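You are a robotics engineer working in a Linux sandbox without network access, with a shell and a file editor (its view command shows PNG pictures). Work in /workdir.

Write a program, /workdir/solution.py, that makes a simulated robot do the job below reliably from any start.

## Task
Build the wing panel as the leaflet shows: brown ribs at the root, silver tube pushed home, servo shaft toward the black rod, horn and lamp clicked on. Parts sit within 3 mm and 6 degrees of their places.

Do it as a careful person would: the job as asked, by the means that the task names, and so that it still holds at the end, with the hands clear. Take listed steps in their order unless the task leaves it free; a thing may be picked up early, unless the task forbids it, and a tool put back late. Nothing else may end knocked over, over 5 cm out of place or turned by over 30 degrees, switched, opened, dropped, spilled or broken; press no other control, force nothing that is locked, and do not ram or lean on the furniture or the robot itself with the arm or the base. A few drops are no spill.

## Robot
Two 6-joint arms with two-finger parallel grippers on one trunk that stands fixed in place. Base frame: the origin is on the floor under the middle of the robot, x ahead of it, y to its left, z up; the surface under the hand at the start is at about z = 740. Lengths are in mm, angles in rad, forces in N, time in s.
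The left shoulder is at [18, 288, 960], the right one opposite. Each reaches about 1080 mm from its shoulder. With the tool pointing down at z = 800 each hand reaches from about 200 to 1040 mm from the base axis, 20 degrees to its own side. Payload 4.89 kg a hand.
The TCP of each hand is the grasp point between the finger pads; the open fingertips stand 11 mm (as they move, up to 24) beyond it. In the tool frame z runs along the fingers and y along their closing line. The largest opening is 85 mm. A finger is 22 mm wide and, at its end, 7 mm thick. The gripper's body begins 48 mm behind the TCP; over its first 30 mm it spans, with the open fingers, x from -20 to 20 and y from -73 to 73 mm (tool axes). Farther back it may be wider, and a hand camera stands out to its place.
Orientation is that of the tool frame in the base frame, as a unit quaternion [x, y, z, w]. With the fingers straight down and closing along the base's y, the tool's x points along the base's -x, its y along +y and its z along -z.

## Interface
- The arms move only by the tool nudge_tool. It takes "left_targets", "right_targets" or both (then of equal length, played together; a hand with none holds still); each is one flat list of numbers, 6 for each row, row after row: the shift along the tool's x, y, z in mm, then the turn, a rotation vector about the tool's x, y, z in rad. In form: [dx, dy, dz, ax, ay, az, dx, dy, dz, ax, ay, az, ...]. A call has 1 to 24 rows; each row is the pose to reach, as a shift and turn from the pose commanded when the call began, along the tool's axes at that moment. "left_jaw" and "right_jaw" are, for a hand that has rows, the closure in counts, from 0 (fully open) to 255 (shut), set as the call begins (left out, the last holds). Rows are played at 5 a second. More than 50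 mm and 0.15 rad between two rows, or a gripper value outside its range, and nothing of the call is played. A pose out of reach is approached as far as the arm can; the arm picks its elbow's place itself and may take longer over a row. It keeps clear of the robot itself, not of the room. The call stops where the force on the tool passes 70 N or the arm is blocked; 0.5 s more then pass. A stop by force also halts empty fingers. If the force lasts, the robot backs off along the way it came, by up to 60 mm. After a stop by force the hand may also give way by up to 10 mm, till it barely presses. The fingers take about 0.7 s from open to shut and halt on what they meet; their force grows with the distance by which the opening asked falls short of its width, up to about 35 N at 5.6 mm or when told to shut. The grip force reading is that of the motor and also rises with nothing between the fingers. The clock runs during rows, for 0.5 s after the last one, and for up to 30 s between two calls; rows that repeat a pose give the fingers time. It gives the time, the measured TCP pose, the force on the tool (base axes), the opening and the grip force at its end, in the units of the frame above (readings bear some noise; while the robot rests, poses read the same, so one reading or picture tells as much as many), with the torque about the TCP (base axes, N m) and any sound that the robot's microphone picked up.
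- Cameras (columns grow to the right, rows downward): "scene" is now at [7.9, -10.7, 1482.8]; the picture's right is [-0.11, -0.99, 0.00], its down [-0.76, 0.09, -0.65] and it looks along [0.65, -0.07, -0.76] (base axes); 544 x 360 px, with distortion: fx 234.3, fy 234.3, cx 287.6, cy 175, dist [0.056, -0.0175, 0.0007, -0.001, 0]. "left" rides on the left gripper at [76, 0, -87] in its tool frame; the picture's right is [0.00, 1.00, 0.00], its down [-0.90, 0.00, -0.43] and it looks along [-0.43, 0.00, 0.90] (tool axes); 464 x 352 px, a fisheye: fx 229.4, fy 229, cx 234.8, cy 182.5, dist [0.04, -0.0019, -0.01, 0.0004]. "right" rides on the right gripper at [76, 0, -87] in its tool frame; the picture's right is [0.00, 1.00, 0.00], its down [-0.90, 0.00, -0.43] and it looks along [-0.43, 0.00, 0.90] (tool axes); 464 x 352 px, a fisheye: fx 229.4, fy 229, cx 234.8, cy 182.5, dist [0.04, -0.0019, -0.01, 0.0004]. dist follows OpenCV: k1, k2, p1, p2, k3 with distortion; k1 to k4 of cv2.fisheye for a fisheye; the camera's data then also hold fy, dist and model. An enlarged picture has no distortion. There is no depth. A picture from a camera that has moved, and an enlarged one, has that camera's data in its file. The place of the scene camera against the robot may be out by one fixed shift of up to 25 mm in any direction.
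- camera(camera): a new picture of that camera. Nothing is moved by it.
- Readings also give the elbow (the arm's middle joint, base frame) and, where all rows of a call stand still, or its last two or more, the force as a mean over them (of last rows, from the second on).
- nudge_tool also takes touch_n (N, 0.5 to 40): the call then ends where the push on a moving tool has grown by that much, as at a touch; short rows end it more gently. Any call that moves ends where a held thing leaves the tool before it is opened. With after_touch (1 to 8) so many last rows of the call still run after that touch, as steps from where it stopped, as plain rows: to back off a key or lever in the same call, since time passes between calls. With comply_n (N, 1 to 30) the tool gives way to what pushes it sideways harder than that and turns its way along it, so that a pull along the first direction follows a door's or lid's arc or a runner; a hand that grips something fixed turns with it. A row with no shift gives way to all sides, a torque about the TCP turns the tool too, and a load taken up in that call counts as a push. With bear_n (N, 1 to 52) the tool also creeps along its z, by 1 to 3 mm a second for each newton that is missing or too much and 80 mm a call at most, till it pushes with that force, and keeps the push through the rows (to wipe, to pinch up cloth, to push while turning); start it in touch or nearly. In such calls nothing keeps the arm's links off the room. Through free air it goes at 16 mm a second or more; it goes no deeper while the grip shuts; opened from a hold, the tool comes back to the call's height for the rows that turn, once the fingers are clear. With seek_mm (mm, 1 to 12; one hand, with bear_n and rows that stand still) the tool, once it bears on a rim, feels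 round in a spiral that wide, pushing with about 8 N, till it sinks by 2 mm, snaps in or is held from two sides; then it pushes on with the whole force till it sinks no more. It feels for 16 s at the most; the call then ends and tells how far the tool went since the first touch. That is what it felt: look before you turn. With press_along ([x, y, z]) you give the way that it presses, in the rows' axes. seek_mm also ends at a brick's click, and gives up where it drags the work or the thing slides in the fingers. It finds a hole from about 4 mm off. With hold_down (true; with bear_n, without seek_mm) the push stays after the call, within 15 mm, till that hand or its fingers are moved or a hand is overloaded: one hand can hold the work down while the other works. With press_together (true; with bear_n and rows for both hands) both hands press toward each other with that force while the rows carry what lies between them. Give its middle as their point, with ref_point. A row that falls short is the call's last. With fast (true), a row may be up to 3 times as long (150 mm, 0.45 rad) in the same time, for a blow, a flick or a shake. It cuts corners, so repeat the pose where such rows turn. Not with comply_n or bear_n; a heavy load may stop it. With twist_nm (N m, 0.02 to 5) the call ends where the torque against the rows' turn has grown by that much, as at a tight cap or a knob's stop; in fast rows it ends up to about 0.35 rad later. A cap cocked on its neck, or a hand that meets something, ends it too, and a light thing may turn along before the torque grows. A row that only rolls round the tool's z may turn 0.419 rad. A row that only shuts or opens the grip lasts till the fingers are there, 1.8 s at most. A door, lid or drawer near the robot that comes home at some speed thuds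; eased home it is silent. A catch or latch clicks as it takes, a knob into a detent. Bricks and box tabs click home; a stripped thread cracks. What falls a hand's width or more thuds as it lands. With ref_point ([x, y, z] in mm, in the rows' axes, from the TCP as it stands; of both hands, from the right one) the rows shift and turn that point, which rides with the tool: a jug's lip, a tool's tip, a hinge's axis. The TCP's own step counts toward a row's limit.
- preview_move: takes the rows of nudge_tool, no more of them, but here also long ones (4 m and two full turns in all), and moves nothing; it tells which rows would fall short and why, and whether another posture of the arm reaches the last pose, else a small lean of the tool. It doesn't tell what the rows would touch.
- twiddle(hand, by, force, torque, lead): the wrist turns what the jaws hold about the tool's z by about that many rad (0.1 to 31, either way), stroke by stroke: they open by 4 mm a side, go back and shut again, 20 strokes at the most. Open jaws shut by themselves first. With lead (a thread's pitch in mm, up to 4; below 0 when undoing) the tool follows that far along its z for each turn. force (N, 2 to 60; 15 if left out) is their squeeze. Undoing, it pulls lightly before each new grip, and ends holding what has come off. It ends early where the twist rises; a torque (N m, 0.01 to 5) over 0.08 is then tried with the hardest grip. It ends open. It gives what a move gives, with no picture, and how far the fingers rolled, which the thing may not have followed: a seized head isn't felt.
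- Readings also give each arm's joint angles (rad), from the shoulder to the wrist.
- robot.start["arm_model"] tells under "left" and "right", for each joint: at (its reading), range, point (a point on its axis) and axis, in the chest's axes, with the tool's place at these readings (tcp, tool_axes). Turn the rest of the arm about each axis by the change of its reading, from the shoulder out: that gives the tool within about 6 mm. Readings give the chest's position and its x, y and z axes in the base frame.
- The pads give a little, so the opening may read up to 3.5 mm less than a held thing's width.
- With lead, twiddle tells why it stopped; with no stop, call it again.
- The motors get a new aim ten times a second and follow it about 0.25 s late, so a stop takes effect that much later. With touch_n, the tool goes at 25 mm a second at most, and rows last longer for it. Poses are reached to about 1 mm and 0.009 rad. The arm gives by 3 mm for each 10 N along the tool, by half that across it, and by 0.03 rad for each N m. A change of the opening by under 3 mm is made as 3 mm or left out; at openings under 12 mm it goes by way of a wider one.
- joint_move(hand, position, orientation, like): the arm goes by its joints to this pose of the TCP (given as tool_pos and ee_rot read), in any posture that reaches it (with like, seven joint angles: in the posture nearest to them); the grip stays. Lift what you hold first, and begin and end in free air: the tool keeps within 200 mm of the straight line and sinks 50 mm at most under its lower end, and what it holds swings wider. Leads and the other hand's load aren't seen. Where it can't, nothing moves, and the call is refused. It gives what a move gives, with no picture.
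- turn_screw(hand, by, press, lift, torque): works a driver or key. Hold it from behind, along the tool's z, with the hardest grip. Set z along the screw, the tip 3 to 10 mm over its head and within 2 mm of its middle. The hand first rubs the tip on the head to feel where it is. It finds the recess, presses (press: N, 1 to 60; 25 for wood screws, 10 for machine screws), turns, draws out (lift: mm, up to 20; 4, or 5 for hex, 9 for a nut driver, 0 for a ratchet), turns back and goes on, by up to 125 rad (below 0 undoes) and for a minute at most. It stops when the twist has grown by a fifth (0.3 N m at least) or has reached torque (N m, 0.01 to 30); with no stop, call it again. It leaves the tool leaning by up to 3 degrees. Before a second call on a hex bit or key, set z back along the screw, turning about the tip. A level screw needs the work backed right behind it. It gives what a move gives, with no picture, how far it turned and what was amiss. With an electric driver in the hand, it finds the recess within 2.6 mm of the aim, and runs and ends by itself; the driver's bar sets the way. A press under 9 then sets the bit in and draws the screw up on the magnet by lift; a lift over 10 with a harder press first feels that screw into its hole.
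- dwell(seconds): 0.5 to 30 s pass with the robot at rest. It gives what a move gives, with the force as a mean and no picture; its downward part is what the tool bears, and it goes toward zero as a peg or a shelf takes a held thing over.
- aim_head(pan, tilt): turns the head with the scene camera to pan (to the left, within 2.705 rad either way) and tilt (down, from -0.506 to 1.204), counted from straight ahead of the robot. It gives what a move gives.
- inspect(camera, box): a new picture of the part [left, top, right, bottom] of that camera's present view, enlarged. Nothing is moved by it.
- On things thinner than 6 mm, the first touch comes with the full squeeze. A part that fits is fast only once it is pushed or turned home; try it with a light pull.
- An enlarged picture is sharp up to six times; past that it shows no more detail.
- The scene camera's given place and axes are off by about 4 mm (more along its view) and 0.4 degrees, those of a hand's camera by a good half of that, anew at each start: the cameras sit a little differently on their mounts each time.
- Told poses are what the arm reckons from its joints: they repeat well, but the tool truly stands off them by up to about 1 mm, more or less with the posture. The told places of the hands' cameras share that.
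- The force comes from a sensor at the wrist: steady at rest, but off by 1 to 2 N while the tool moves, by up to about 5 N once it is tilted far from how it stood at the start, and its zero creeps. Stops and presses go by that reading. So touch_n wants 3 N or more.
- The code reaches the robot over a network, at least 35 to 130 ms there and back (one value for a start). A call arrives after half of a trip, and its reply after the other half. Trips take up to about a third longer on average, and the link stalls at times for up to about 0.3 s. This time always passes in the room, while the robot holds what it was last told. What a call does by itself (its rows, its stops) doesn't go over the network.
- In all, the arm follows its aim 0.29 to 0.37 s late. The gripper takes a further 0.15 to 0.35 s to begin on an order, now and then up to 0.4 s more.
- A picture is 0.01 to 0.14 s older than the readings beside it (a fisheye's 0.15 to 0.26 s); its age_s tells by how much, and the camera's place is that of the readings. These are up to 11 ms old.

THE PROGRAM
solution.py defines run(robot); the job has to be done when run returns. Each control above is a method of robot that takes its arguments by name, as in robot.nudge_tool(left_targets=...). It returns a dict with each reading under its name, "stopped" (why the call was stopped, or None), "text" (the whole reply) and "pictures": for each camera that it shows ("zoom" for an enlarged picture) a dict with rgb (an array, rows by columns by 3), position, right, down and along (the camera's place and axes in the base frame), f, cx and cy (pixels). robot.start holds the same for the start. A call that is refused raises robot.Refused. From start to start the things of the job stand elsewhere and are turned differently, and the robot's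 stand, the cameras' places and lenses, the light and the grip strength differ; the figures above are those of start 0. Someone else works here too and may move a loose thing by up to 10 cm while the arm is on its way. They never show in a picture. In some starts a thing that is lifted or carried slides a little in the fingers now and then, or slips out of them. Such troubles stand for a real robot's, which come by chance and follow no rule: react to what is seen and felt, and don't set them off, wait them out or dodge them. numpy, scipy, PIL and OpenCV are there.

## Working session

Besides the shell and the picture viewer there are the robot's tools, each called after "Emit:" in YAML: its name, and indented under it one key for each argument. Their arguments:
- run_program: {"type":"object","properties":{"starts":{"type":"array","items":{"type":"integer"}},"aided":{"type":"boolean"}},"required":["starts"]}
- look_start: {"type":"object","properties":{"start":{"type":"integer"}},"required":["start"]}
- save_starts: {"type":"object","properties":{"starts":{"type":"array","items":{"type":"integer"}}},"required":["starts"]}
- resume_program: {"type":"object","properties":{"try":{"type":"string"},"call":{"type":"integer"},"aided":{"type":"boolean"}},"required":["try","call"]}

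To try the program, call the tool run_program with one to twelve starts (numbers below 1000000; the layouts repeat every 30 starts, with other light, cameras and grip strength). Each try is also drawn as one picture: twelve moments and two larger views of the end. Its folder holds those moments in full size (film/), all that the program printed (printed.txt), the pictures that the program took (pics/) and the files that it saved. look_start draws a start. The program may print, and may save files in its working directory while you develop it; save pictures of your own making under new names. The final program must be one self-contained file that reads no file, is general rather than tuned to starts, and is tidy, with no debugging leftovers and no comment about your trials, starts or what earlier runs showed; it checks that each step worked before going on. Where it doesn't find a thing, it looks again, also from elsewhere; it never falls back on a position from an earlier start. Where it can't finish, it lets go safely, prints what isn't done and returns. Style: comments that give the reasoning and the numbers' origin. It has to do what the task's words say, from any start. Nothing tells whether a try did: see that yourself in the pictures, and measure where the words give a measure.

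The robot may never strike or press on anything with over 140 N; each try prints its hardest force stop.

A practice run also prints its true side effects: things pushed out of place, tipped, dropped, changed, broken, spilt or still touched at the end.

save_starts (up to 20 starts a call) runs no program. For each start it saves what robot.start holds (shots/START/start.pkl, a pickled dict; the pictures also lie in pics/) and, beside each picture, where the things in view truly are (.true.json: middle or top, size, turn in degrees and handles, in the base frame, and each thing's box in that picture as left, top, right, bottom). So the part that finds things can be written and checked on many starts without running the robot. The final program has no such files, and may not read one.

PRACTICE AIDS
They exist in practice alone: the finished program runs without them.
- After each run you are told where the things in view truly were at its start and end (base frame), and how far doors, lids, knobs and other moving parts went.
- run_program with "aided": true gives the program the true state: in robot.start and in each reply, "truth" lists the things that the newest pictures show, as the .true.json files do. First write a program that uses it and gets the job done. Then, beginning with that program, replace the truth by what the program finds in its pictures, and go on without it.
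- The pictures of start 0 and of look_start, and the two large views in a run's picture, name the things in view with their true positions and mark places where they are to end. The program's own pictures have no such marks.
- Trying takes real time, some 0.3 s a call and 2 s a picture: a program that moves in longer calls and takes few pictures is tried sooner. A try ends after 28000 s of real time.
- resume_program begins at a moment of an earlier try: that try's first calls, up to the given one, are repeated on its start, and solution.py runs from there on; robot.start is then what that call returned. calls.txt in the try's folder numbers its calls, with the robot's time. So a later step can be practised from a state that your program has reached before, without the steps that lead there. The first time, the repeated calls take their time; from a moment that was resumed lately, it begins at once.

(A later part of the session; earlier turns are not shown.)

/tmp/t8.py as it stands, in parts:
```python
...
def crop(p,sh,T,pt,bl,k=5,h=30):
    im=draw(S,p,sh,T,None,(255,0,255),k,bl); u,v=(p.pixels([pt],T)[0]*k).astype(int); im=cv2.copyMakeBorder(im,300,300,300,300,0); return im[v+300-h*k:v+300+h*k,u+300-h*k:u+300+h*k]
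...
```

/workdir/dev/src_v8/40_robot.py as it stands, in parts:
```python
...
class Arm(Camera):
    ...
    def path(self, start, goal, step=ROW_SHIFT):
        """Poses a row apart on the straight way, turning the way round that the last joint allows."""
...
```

View /tmp/m.png

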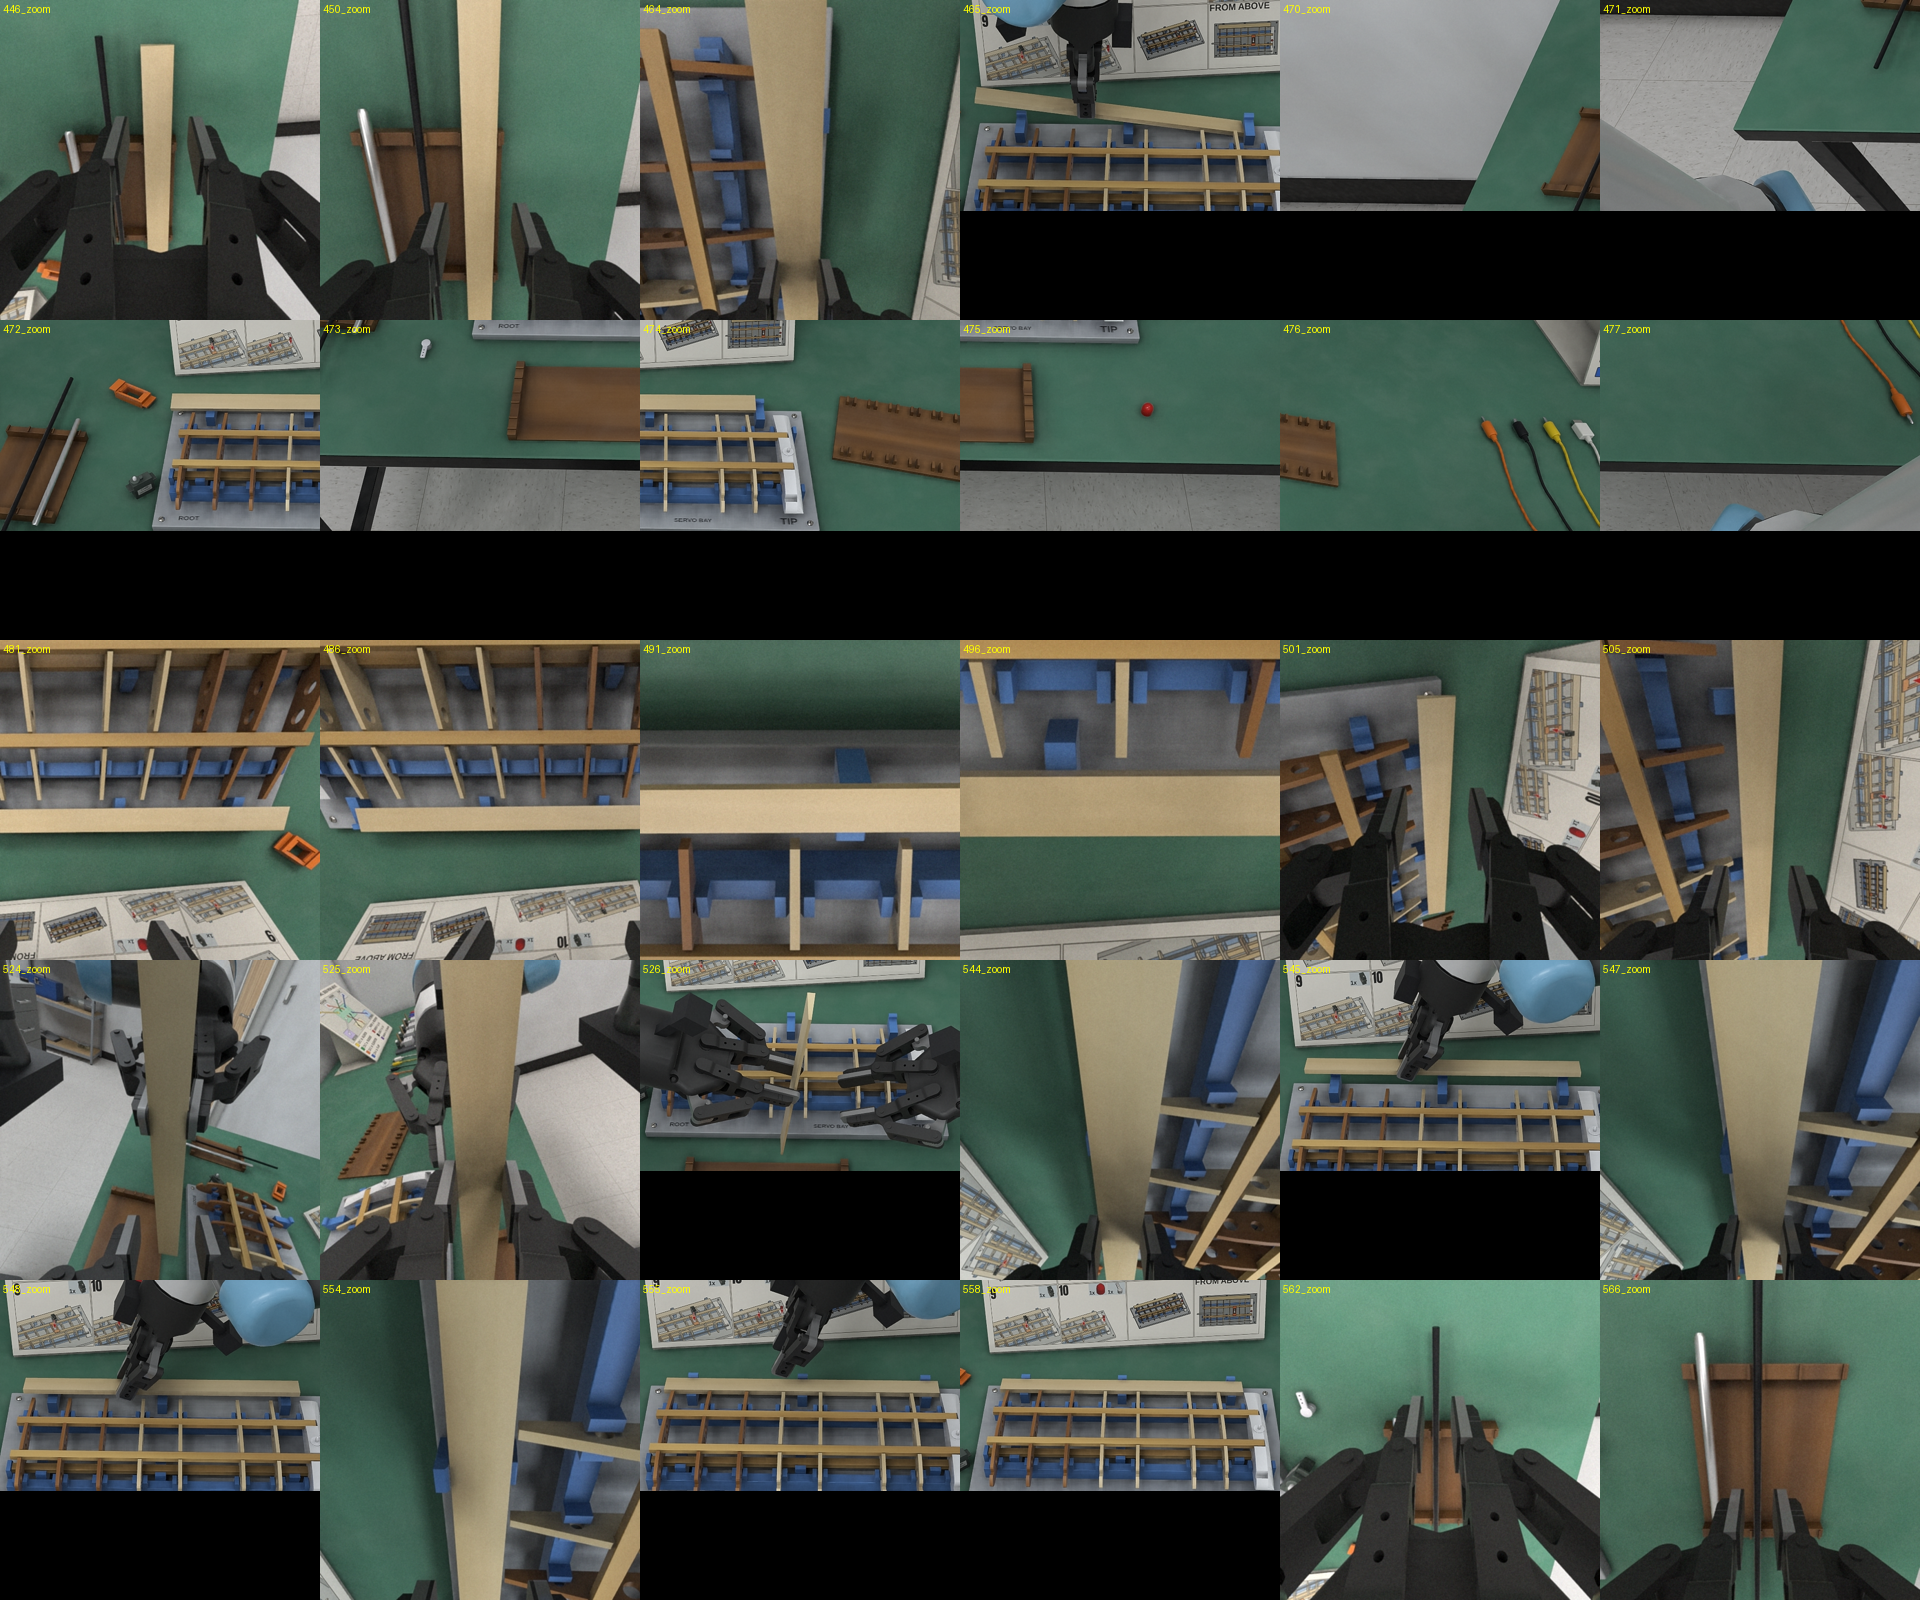

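```bash
cd /workdir && python - <<'E'
import glob,os
from PIL import Image, ImageDraw
def tail(r,k):
    ps=sorted(glob.glob(r+'/pics/*_zoom.png'),key=lambda p:int(os.path.basename(p).split('_')[0]))
    return ps[-k:]
a=tail('runs/061_start64',45); b=tail('runs/055_start34',45)
W=240
M=Image.new('RGB',(W*8,W*12)); d=ImageDraw.Draw(M)
for j,ps in enumerate((a,b)):
    for i,p in enumerate(ps):
        im=Image.open(p).convert('RGB'); im.thumbnail((W,W)); x,y=i%8*W,(i//8+6*j)*W; M.paste(im,(x,y)); d.text((x+3,y+3),os.path.basename(p)[:-4],fill='yellow')
M.crop((0,0,W*8,W*6)).save('/tmp/m.png')
E
```

```text
(no output)
```

View /tmp/m.png

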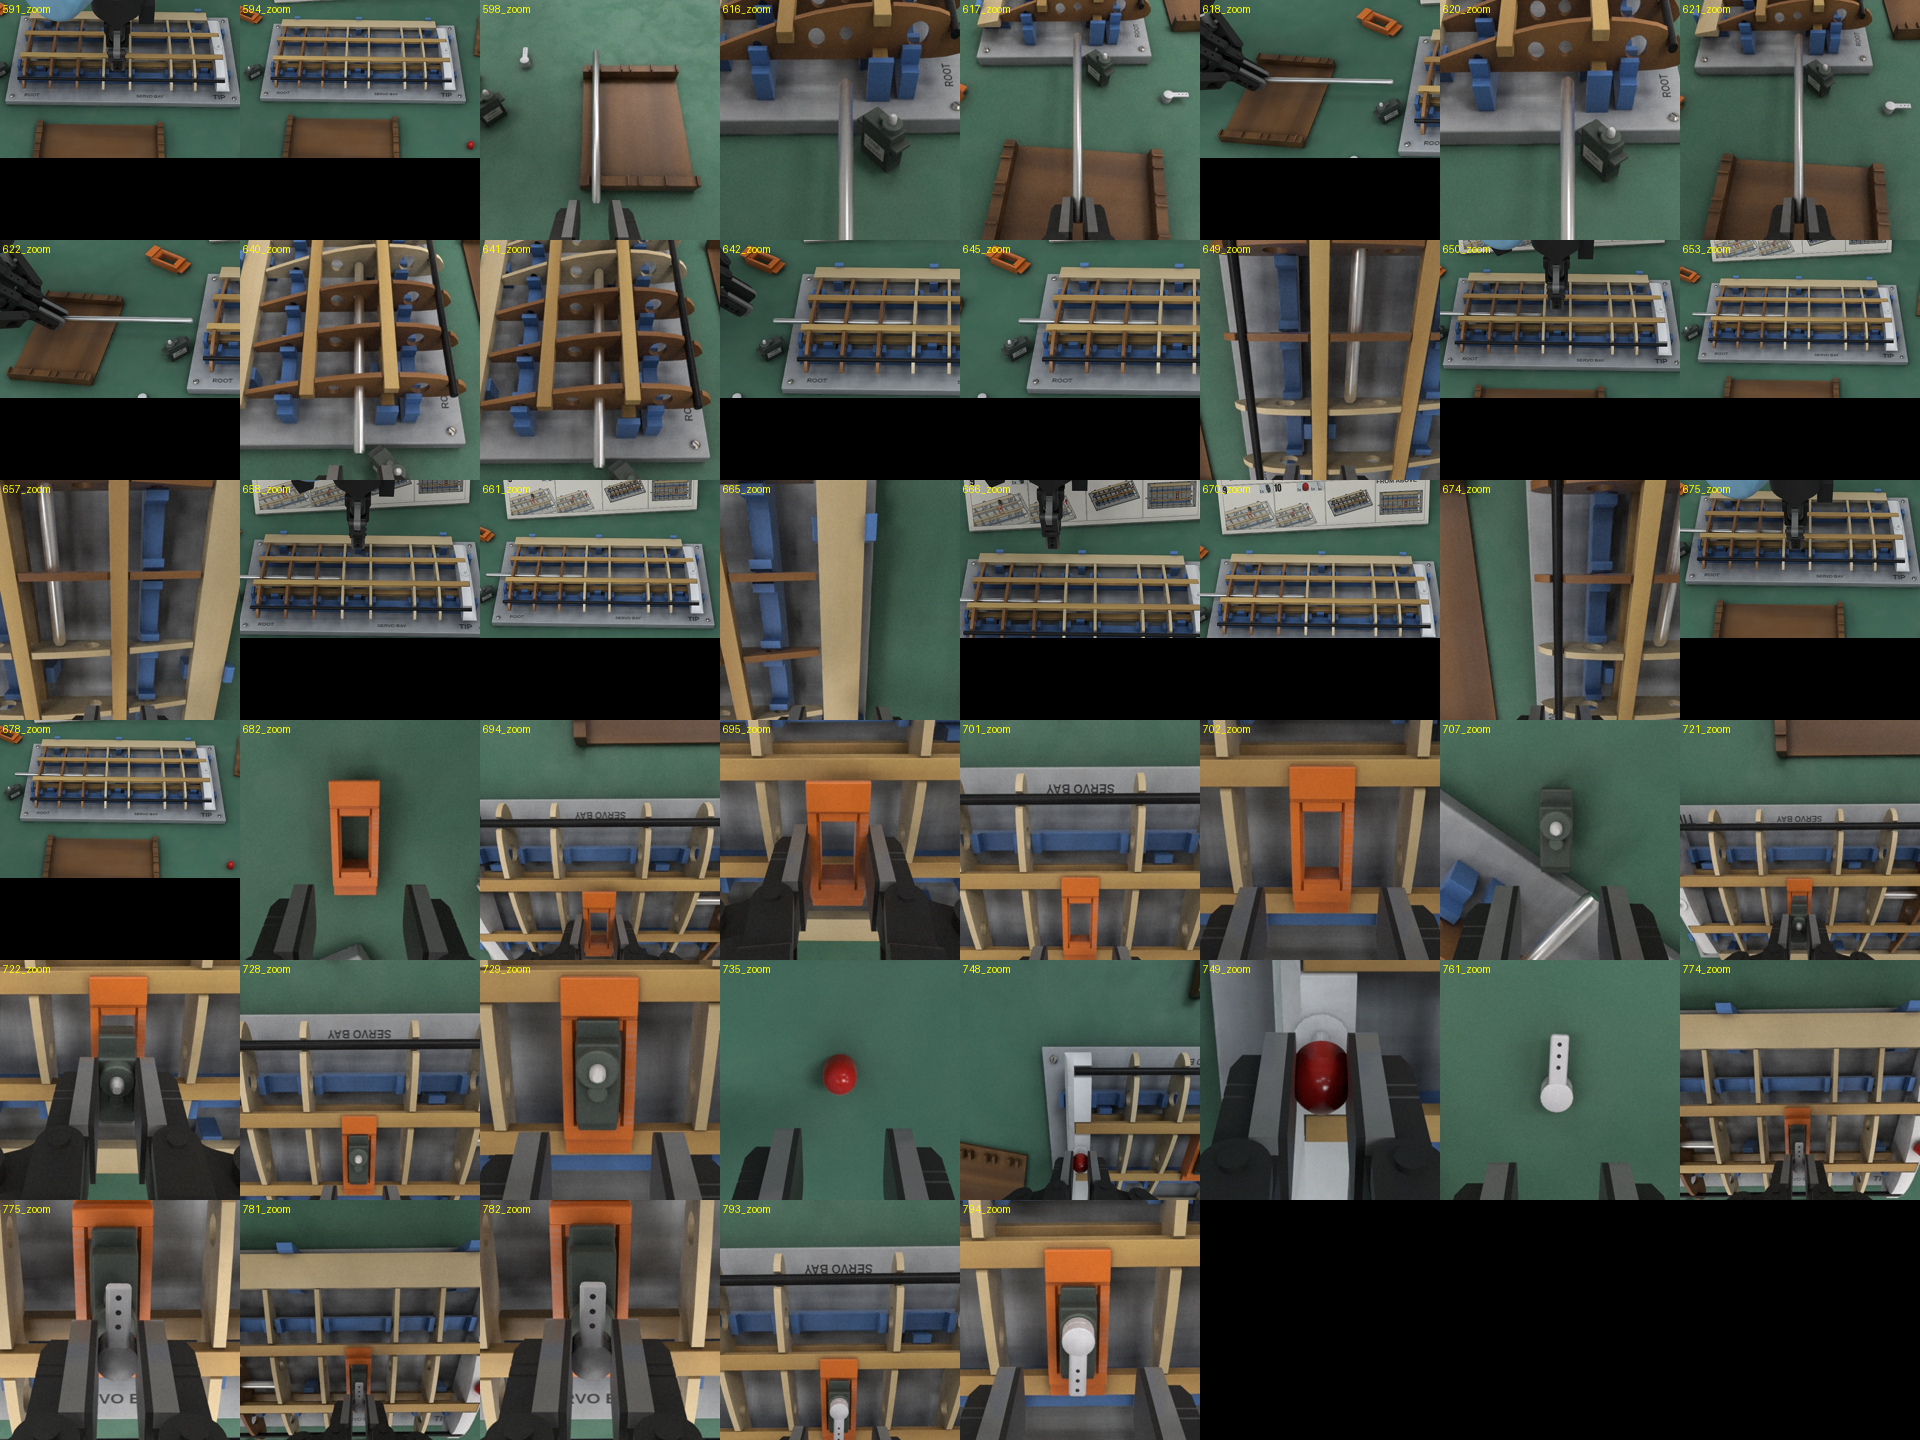

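```bash
cd /workdir && python - <<'E'
import glob,os
from PIL import Image, ImageDraw
def pics(r): return sorted(glob.glob(r+'/pics/*_zoom.png'),key=lambda p:int(os.path.basename(p).split('_')[0]))
a=pics('runs/061_start64'); b=pics('runs/055_start34')
import numpy as np
ref=np.asarray(Image.open('runs/061_start64/pics/621_zoom.png').convert('L').resize((40,40)),float)
def best(ref,ps):
    return min(ps[-60:],key=lambda p:np.abs(np.asarray(Image.open(p).convert('L').resize((40,40)),float)-ref).mean())
M=Image.new('RGB',(1800,1200)); d=ImageDraw.Draw(M)
for j,(n,box) in enumerate(((621,(0,0,150,100)),(642,(150,0,400,130)),(640,(0,60,200,260)))):
    p=f'runs/061_start64/pics/{n}_zoom.png'; ref=np.asarray(Image.open(p).convert('L').resize((40,40)),float)
    for i,q in enumerate((p,best(ref,b))):
        im=Image.open(q).convert('RGB').crop(box); s=min(600/im.width,600/im.height); im=im.resize((int(im.width*s),int(im.height*s)),Image.BICUBIC); M.paste(im,(j*600,i*600)); d.text((j*600+3,i*600+3),q[5:],fill='yellow')
M.save('/tmp/m.png')
E
```

```text
(no output)
```

View /tmp/m.png

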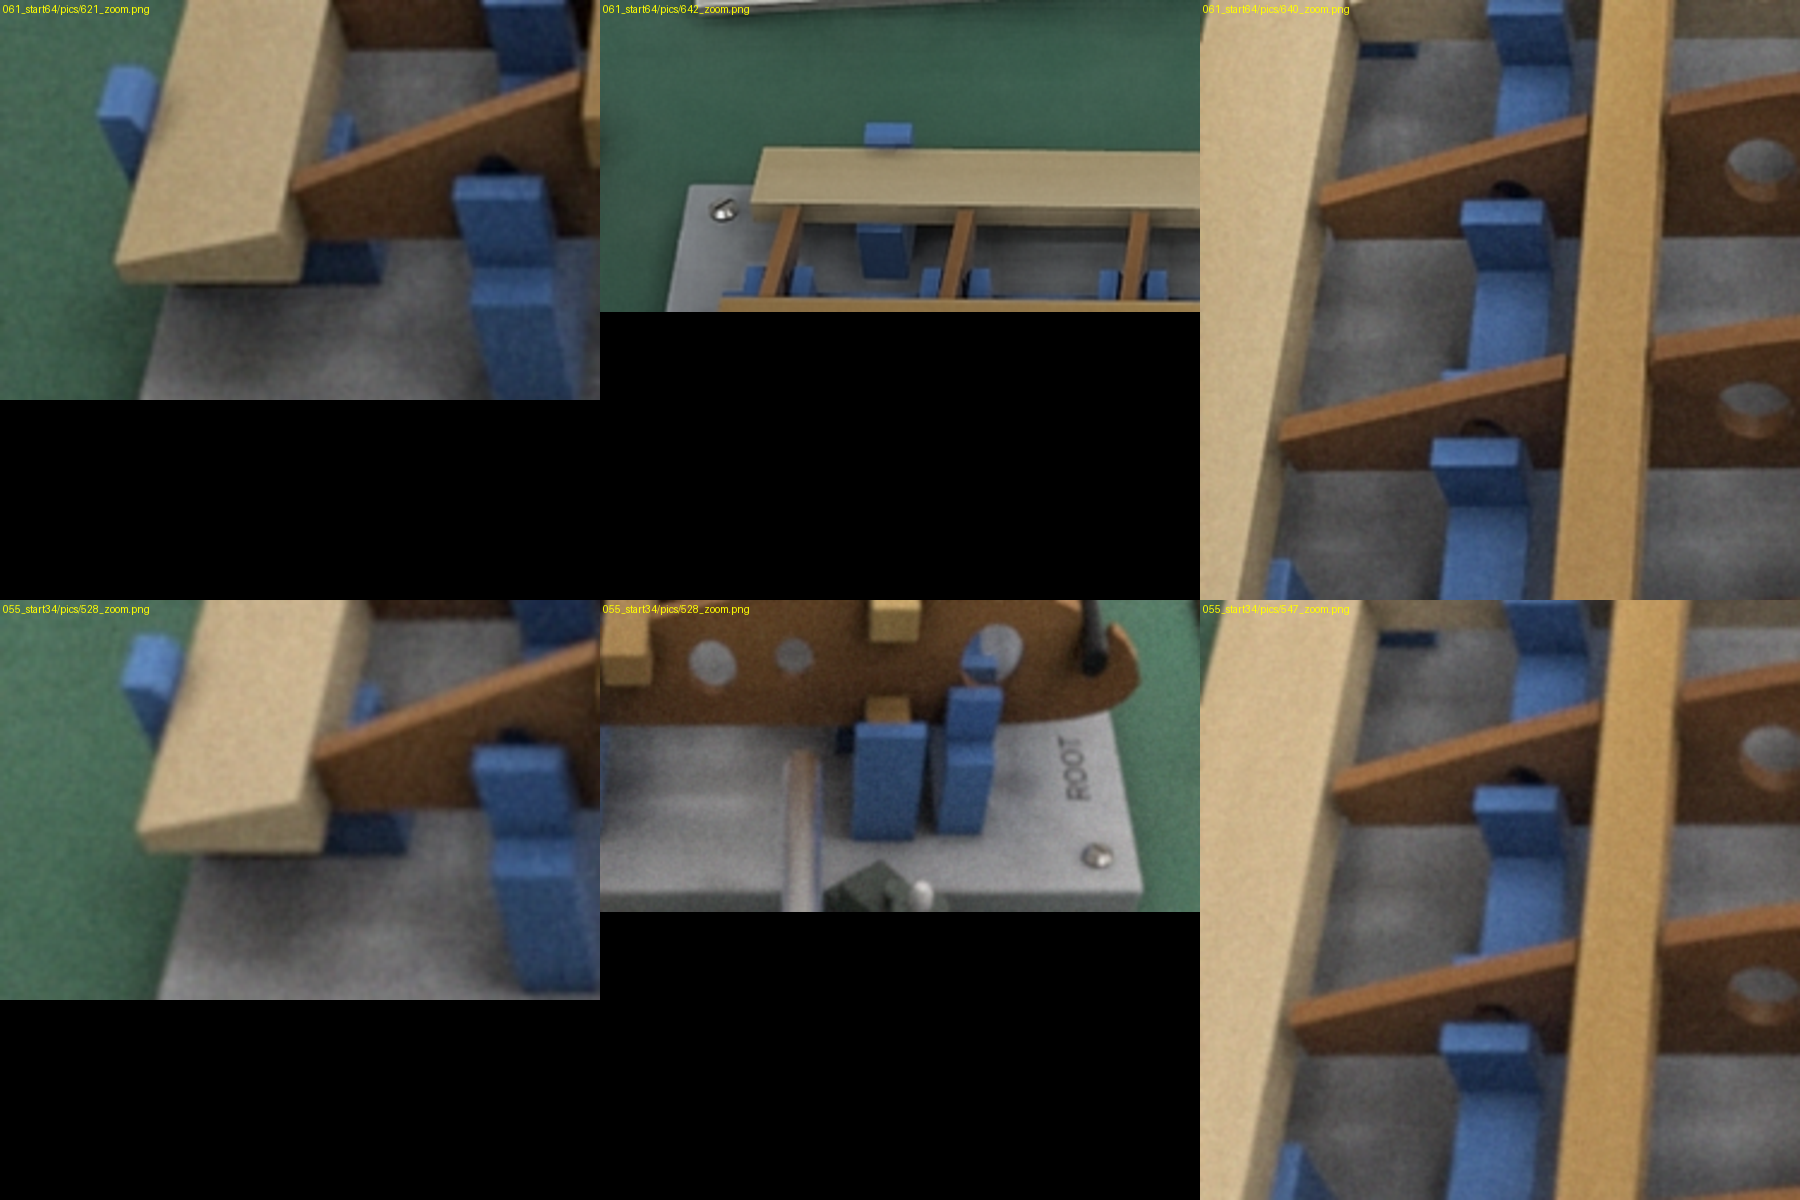

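```bash
cd /workdir && cat dev/src/55_plan.py; grep -n "class Kind" -A32 dev/src/20_models.py
```

```text
# ---------------------------------------------------------------------------------------------- planning

STEEPEST = 0.97         # the greatest lean of the tool; beyond it the gripper's body comes down to the table
WAITING = 130           # mm by which a hand stands back from the other before a hand-over
PLAYS = (10, 6, 3.5)    # mm by which the fingers open wider than a part: as a rule, and where it is cramped


@dataclass
class Hold:
    """An arm with its grip on a part."""
    arm: Arm
    grip: Grip
    pose: np.ndarray    # the part's, turned to the likeness that the grip refers to
    cost: float = 0.0
    play: float = PLAYS[0]

    @property
    def tool(self):
        return self.pose @ self.grip.tool

    @property
    def opening(self):
        return self.grip.width + self.play

    def backed(self, distance):
        return self.tool @ frame(z=-distance)


class Planner(Bench):
    """Works out how a part gets from where it lies to its target: at once, by way of the other hand, or by way of
    a better rest on the table."""

    def holds(self, part, pose, choices, arms, margin=0.4):
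        """The ways in which one of the arms can come in, with that margin, and hold the part at that pose; the best
        first."""
        queue = []
        for likeness, grip in product(part.kind.likenesses, choices):
            tool = pose @ likeness @ grip.tool
            lean = slant(tool @ DOWN)
            # After three failures at one place, the part had better be moved before the next try.
            if (lean < STEEPEST and gripper(round(grip.width)).bottom(tool) > margin
                    and self.failures(tool[:3, 3], 12) < 3):
                for rank, arm in enumerate(arms):
                    if arm.reaches(tool) and arm.reaches(raised(tool, 45)):
                        cost = grip.cost + 4 * lean + arm.strain(tool) + 0.5 * rank + 2 * self.failures(tool[:3, 3], 4)
                        queue.append((cost, len(queue), False, Hold(arm, grip, pose @ likeness, cost)))
        # The room round the fingers is slow to work out, so it is done only as a hold comes to the top.
        heapq.heapify(queue)
        while queue:
            cost, number, checked, hold = heapq.heappop(queue)
            if checked:
                yield hold
                continue
            for rank, hold.play in enumerate(PLAYS):
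                room = self.finger_room(part, hold)
                if room > margin:
                    hold.cost = cost + 3 - room + 1.5 * rank
                    heapq.heappush(queue, (hold.cost, number, True, hold))
                    break

    def finger_room(self, part, hold):
        """The least room, up to 3 mm, round the gripper as it comes in and closes."""
        fingers = gripper(round(hold.opening))
        room = min(gripper(round(hold.grip.width)).bottom(hold.tool),
                   self.room(FOREARM_END, frame(*hold.arm.posture(hold.tool).forearm), enough=3))
        room = clearance(bite(round(hold.opening)), hold.tool, self.loose(part), room)
        for tool in map(hold.backed, (0, 12, 30, 55)):
            if room > -1:
                room = part.shape.gap(fingers, inv(hold.pose) @ tool, room)
            if room > -1:
                room = self.room(fingers, tool, part, enough=room)
        return room

    def standoff(self, hold, least):
        """The tool's pose on its way in, at that distance or as much more as keeps it clear of all."""
        fingers = gripper(round(hold.opening))
        return next((tool for tool in map(hold.backed, range(least, 90, 5)) if self.room(fingers, tool) > 8),
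                    hold.backed(max(least, 60)))

    def seating(self, part, take, target):
        """The hold with which the part, so taken, goes onto the target; or None.

        Once the part is held, it will do if the fingertips graze the jig, since a touch ends the way down."""
        margin = -0.9 if take.arm.held is part else 0.4
        return next(self.holds(part, target, [take.grip] * take.grip.fitting, [take.arm], margin), None)

    def handover(self, part, take, seatings):
        """The hold in mid-air with which the other hand takes the part over, for one of its seatings; or None."""
        giver, taker = take.arm, self.partner(take.arm)
        for seating, likeness in product(seatings[taker], part.kind.likenesses):
            grip = replace(seating.grip, tool=likeness @ seating.grip.tool)
            tools = take.grip.tool, grip.tool
            # The wrists, 242 mm behind the TCPs, are bulky and need to be well apart.
            apart = carry(tools[0], (0, 0, -242)) - carry(tools[1], (0, 0, -242))
            hands = gripper(round(take.opening)), gripper(round(grip.width + PLAYS[0]))
            if norm(apart) < 280 or any(
                    hands[0].gap(hands[1], frame(z=first) @ inv(tools[0]) @ tools[1] @ frame(z=-second), 5) < 5
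                    for first, second in ((0, 0), (0, 20), (0, 45), (20, 0), (45, 0))):
                continue
            # The tools meet in a V in front of the robot, each leaning to its own side.
            up = -unit(tools[0][:3, 2] + tools[1][:3, 2])
            leftward = unit(apart - up * (apart @ up)) * giver.side
            meeting = np.eye(4)
            meeting[:3, :3] = np.cross(leftward, up), leftward, up
            meeting = meeting @ frame(*-np.mean([carry(tool, (0, 0, 20)) for tool in tools], axis=0))
            for height, yaw in product((90, 130, 190), (0, -0.3, 0.3, -0.6, 0.6, -0.8, 0.8)):
                pose = inv(taker.jig) @ frame(470, 0, TABLE + height, yaw) @ meeting
                if (all(arm.reaches(pose @ tool) and arm.reaches(pose @ tool @ frame(z=-WAITING))
                        and slant(pose @ tool @ DOWN) < 1.7
                        and self.room(hand, pose @ tool, part, enough=25) >= 25
                        and self.room(FOREARM_END, frame(*arm.posture(pose @ tool).forearm)) >= 12
                        for arm, tool, hand in zip((giver, taker), tools, hands))
                        and self.room(part.shape, pose, part, enough=30) >= 30):
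                    return Hold(taker, grip, pose, seating.cost + abs(yaw))
        return None

    def seatings(self, part, target):
        return {arm: list(islice(self.holds(part, target, part.kind.fitting_grips, [arm]), 40)) for arm in self.arms}

    @staticmethod
    def releases(part, take, target=None):
        """The ways to let go of the part, so taken, the best first. With a target, it must end more upright."""
        found, grip = [], take.grip
        steepest = math.inf if target is None else max(slant(take.pose) - 0.5, 0)
        for release in part.kind.releases:
            if release.rest <= steepest and -release.pose[2, :3] @ grip.tool[:3, 2] > math.cos(STEEPEST):
                # Where the gripper reaches below the part, that is let fall the last few mm.
                tool = release.pose @ grip.tool
                fall = max(0.0, 1.5 - gripper(round(grip.width)).bottom(tool))
                if fall < 11:
                    found.append(replace(release, pose=raised(release.pose, fall),
                                         cost=release.cost + grip.cost + 4 * slant(tool @ DOWN) + fall / 3))
        return sorted(found, key=lambda release: release.cost)

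    def free_places(self, part, release, near, margin):
        """Poses of the part, let go so, with that margin of bare mat round it; those near the point first."""
        corners, margin = carry(release.pose, part.shape.corners), margin + release.topple * part.shape.radius
        footprint = box(*np.linspace(corners.min(0) - margin, corners.max(0) + margin, 7).T[:2], (0,))
        spots = box(*(range(low, high, 30) for low, high in WORK_AREA), (0,))
        spots = spots[np.argsort(norm(spots - near, axis=1))]
        places = twist([(*spot, 0, 0, yaw) for spot in spots for yaw in ALL_ROUND[::3]])
        bare = sample(self.overview.layers('mat'), self.overview.pixels(footprint, places))[..., 3].min(1) > 0.3
        return places[bare] @ release.pose

    def stopover(self, part, take, target=None):
        """The hold with which the part, so taken, is let go on a free place; or None.

        If it stands upright there, it must be fit to go straight to the target."""
        here = carry(take.pose, part.shape.middle)
        near = (here if target is None else (here + target[:3, 3]) / 2) * (1, 1, 0)
        for release, margin in product(self.releases(part, take, target)[:4], (60, 20)):
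            holds = (hold for pose in self.free_places(part, release, near, margin)
                     for hold in islice(self.holds(part, pose, [take.grip], [take.arm]), 1)
                     if clearance(part.shape, pose, self.others(part), margin) > 0.6 * margin)
            for hold in islice(holds, 40):
                rest = part.shape.settle(hold.pose)
                if target is None or release.rest or self.direct(part, rest, target, self.arms):
                    return hold
        return None

    @staticmethod
    def best_take(takes, onward):
        """The take for which the worse of it and of the step that follows is best; or None."""
        best, least = None, FREE
        for take in takes:
            if take.cost >= least:
                break
            step = onward(take)
            if step and max(take.cost, step.cost) < least:
                best, least = take, max(take.cost, step.cost)
        return best

    def direct(self, part, pose, target, arms):
        return self.best_take(self.holds(part, pose, part.kind.fitting_grips, arms),
                              lambda take: self.seating(part, take, target))

    def choose_take(self, part, target, arms):
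        """The best way for one of the arms to take the part on its way to the target, or aside if there is none;
        or None."""
        self.centre_tray(part)
        choices = part.kind.grips + (level_grips(part.shape, part.pose) if part.shape.radius < 50 else [])

        def best(onward):
            return self.best_take(self.holds(part, part.pose, choices, arms), onward)

        take = None
        if target is not None:
            take = self.direct(part, part.pose, target, arms)
            if take is None and part.shape.radius > 50:
                seatings = self.seatings(part, target)
                take = best(lambda take: self.handover(part, take, seatings))
            take = take or best(lambda take: next(iter(self.releases(part, take, target)), None))
        # Failing all else, any grip will do that gets the part out to a free place.
        return take or best(lambda take: next(iter(self.releases(part, take)), None))

    def obstacle(self, part, target):
        """A loose neighbour to set aside, which alone or with a second one keeps the fingers from the part; or None."""
        near = [other for other in self.loose(part) if part.near(other, 25)]
        for group in (*combinations(near, 1), *combinations(near, 2)):
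            things, self.things = self.things, [thing for thing in self.things if thing not in group]
            take = self.choose_take(part, target, self.arms)
            self.things = things
            for other in group if take else ():
                if self.choose_take(other, None, self.arms):
                    return other
        return None

    def shoves(self, part, angle):
        """Ways for the shut fingers to shift the part in that direction, as (pose, whether they press on it).

        They push from behind, or draw it along from above; but that would take a rack or tray along as well."""
        shape, start, ahead = part.shape, part.pose, frame(yaw=angle)
        points = carry(start, np.vstack([shape.skin[0], shape.points]))
        lifted = frame(z=fingertip(0))
        if abs(math.sin(angle - yaw_of(start))) < 0.2 or shape.radius < 50:
            reach = points @ ahead[:3, 0]
            x, y, z = points[reach < reach.min() + 1.5].mean(0)
            for offset, yaw in product((0, 4, -4, 6.5, -6.5), (0, math.pi)):
                yield frame(x, y, max(z - 1.5, 1.6)) @ ahead @ frame(-PAD - 3, offset, 0, yaw) @ lifted @ DOWN, False
        if shape.bottom(start) < 2 or not any(holder.near(part, 2) for holder in self.holders()):
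            # Beside a wall, the fingertips cover the part with only one end of their width.
            for offset, share, yaw in product((0, 5, -5, 9, -9), (0, -0.25, 0.25, -0.5, 0.5), ALL_ROUND[::6]):
                if abs(offset) < 6 or abs(math.sin(yaw)) > 0.9:
                    x, y, _ = carry(start, shape.balance[0] + (share * shape.high[0], 0, 0))
                    top = points[norm(points[:, :2] - (x, y), axis=1) < 10, 2].max()
                    yield frame(x, y, top, yaw_of(start)) @ frame(0, offset, 0, yaw) @ lifted @ DOWN, True

    def way_out(self, part, may_press, limit):
        """For a part that the fingers can't get round: the arm, its shove, and the shortest way along the table to
        where they can at a cost below the limit; or None."""
        shape, start = part.shape, part.pose
        squeeze = min(0.0, self.room(shape, raised(start, 1), part)) - 0.7
        # Ways a little off its own length take a long part along whatever it lies against.
        angles = yaw_of(start) + np.r_[ALL_ROUND[::2], 0.12, -0.12, math.pi + 0.12, math.pi - 0.12]
        for distance, angle in product((8, 15, 30, 50, 80, 120, 170), angles):
            steps = np.outer(np.linspace(0, distance, 2 + distance // 8)[1:], (math.cos(angle), math.sin(angle), 0))
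            if any(self.room(shape, shifted(start, step + UP), part) < squeeze for step in steps):
                continue
            goal = shape.settle(shifted(start, steps[-1]))
            goal = goal if self.room(shape, raised(goal, 1), part) > 0 else shifted(start, steps[-1])
            if not any(take.cost < limit for take in islice(self.holds(part, goal, part.kind.grips, self.arms), 1)):
                continue
            for (tool, presses), arm in product(self.shoves(part, angle), self.arms):
                poses = [shifted(tool, step)
                         for step in (0 * UP, 15 * UP, 30 * UP, *steps, steps[-1] * (1 + 3 / distance))]
                if presses <= may_press and not self.failures(tool[:3, 3], 4) and all(
                        arm.reaches(pose) and self.room(gripper(0), pose, part) > 1.2 for pose in poses):
                    return arm, tool, presses, steps[-1]
        return None
188:class Kind:
189-    """What there is to know about one sort of part."""
190-    name: str
191-    shape: Shape
192-    colour: str
193-    shelf: float                        # the height at which it is laid out
194-    grips: list
195-    likenesses: tuple = (np.eye(4),)    # turns after which it is the same part
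196-    axis: tuple = None                  # a point and the direction of the line that it is round about
197-
198-    @property
199-    def fitting_grips(self):
200-        return [grip for grip in self.grips if grip.fitting]
201-
202-    @cached_property
203-    def releases(self):
204-        """The ways to let the part go on the table; the more upright it ends and the less it topples, the better.
205-
206-        A small part can be let go tilted, if it would tip onto the same side from 0.17 rad more or less."""
207-        shape, found = self.shape, []
208-        if shape.radius > 50:
209-            poses = [np.eye(4), *(shape.settle(turn(x=angle)) for angle in (math.pi / 2, -math.pi / 2))]
210-        else:
211-            poses = [turn(*axis * angle) for axis, angle in product(np.eye(3)[:2], FINELY_ROUND)
212-                     if np.ptp([slant(shape.settle(turn(*axis * (angle + off)))) for off in (-0.17, 0, 0.17)]) < 0.2]
213-        for pose in poses:
214-            rest = shape.settle(pose)
215-            topple = norm(arc(pose[2, :3], rest[2, :3]))
216-            pose = shifted(pose, -np.r_[carry(pose, shape.middle)[:2], shape.bottom(pose)])
217-            found += [Release(pose @ likeness, round(slant(rest), 1), topple, 3 * slant(rest) + 6 * topple)
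218-                      for likeness in self.likenesses]
219-        return found
220-
```

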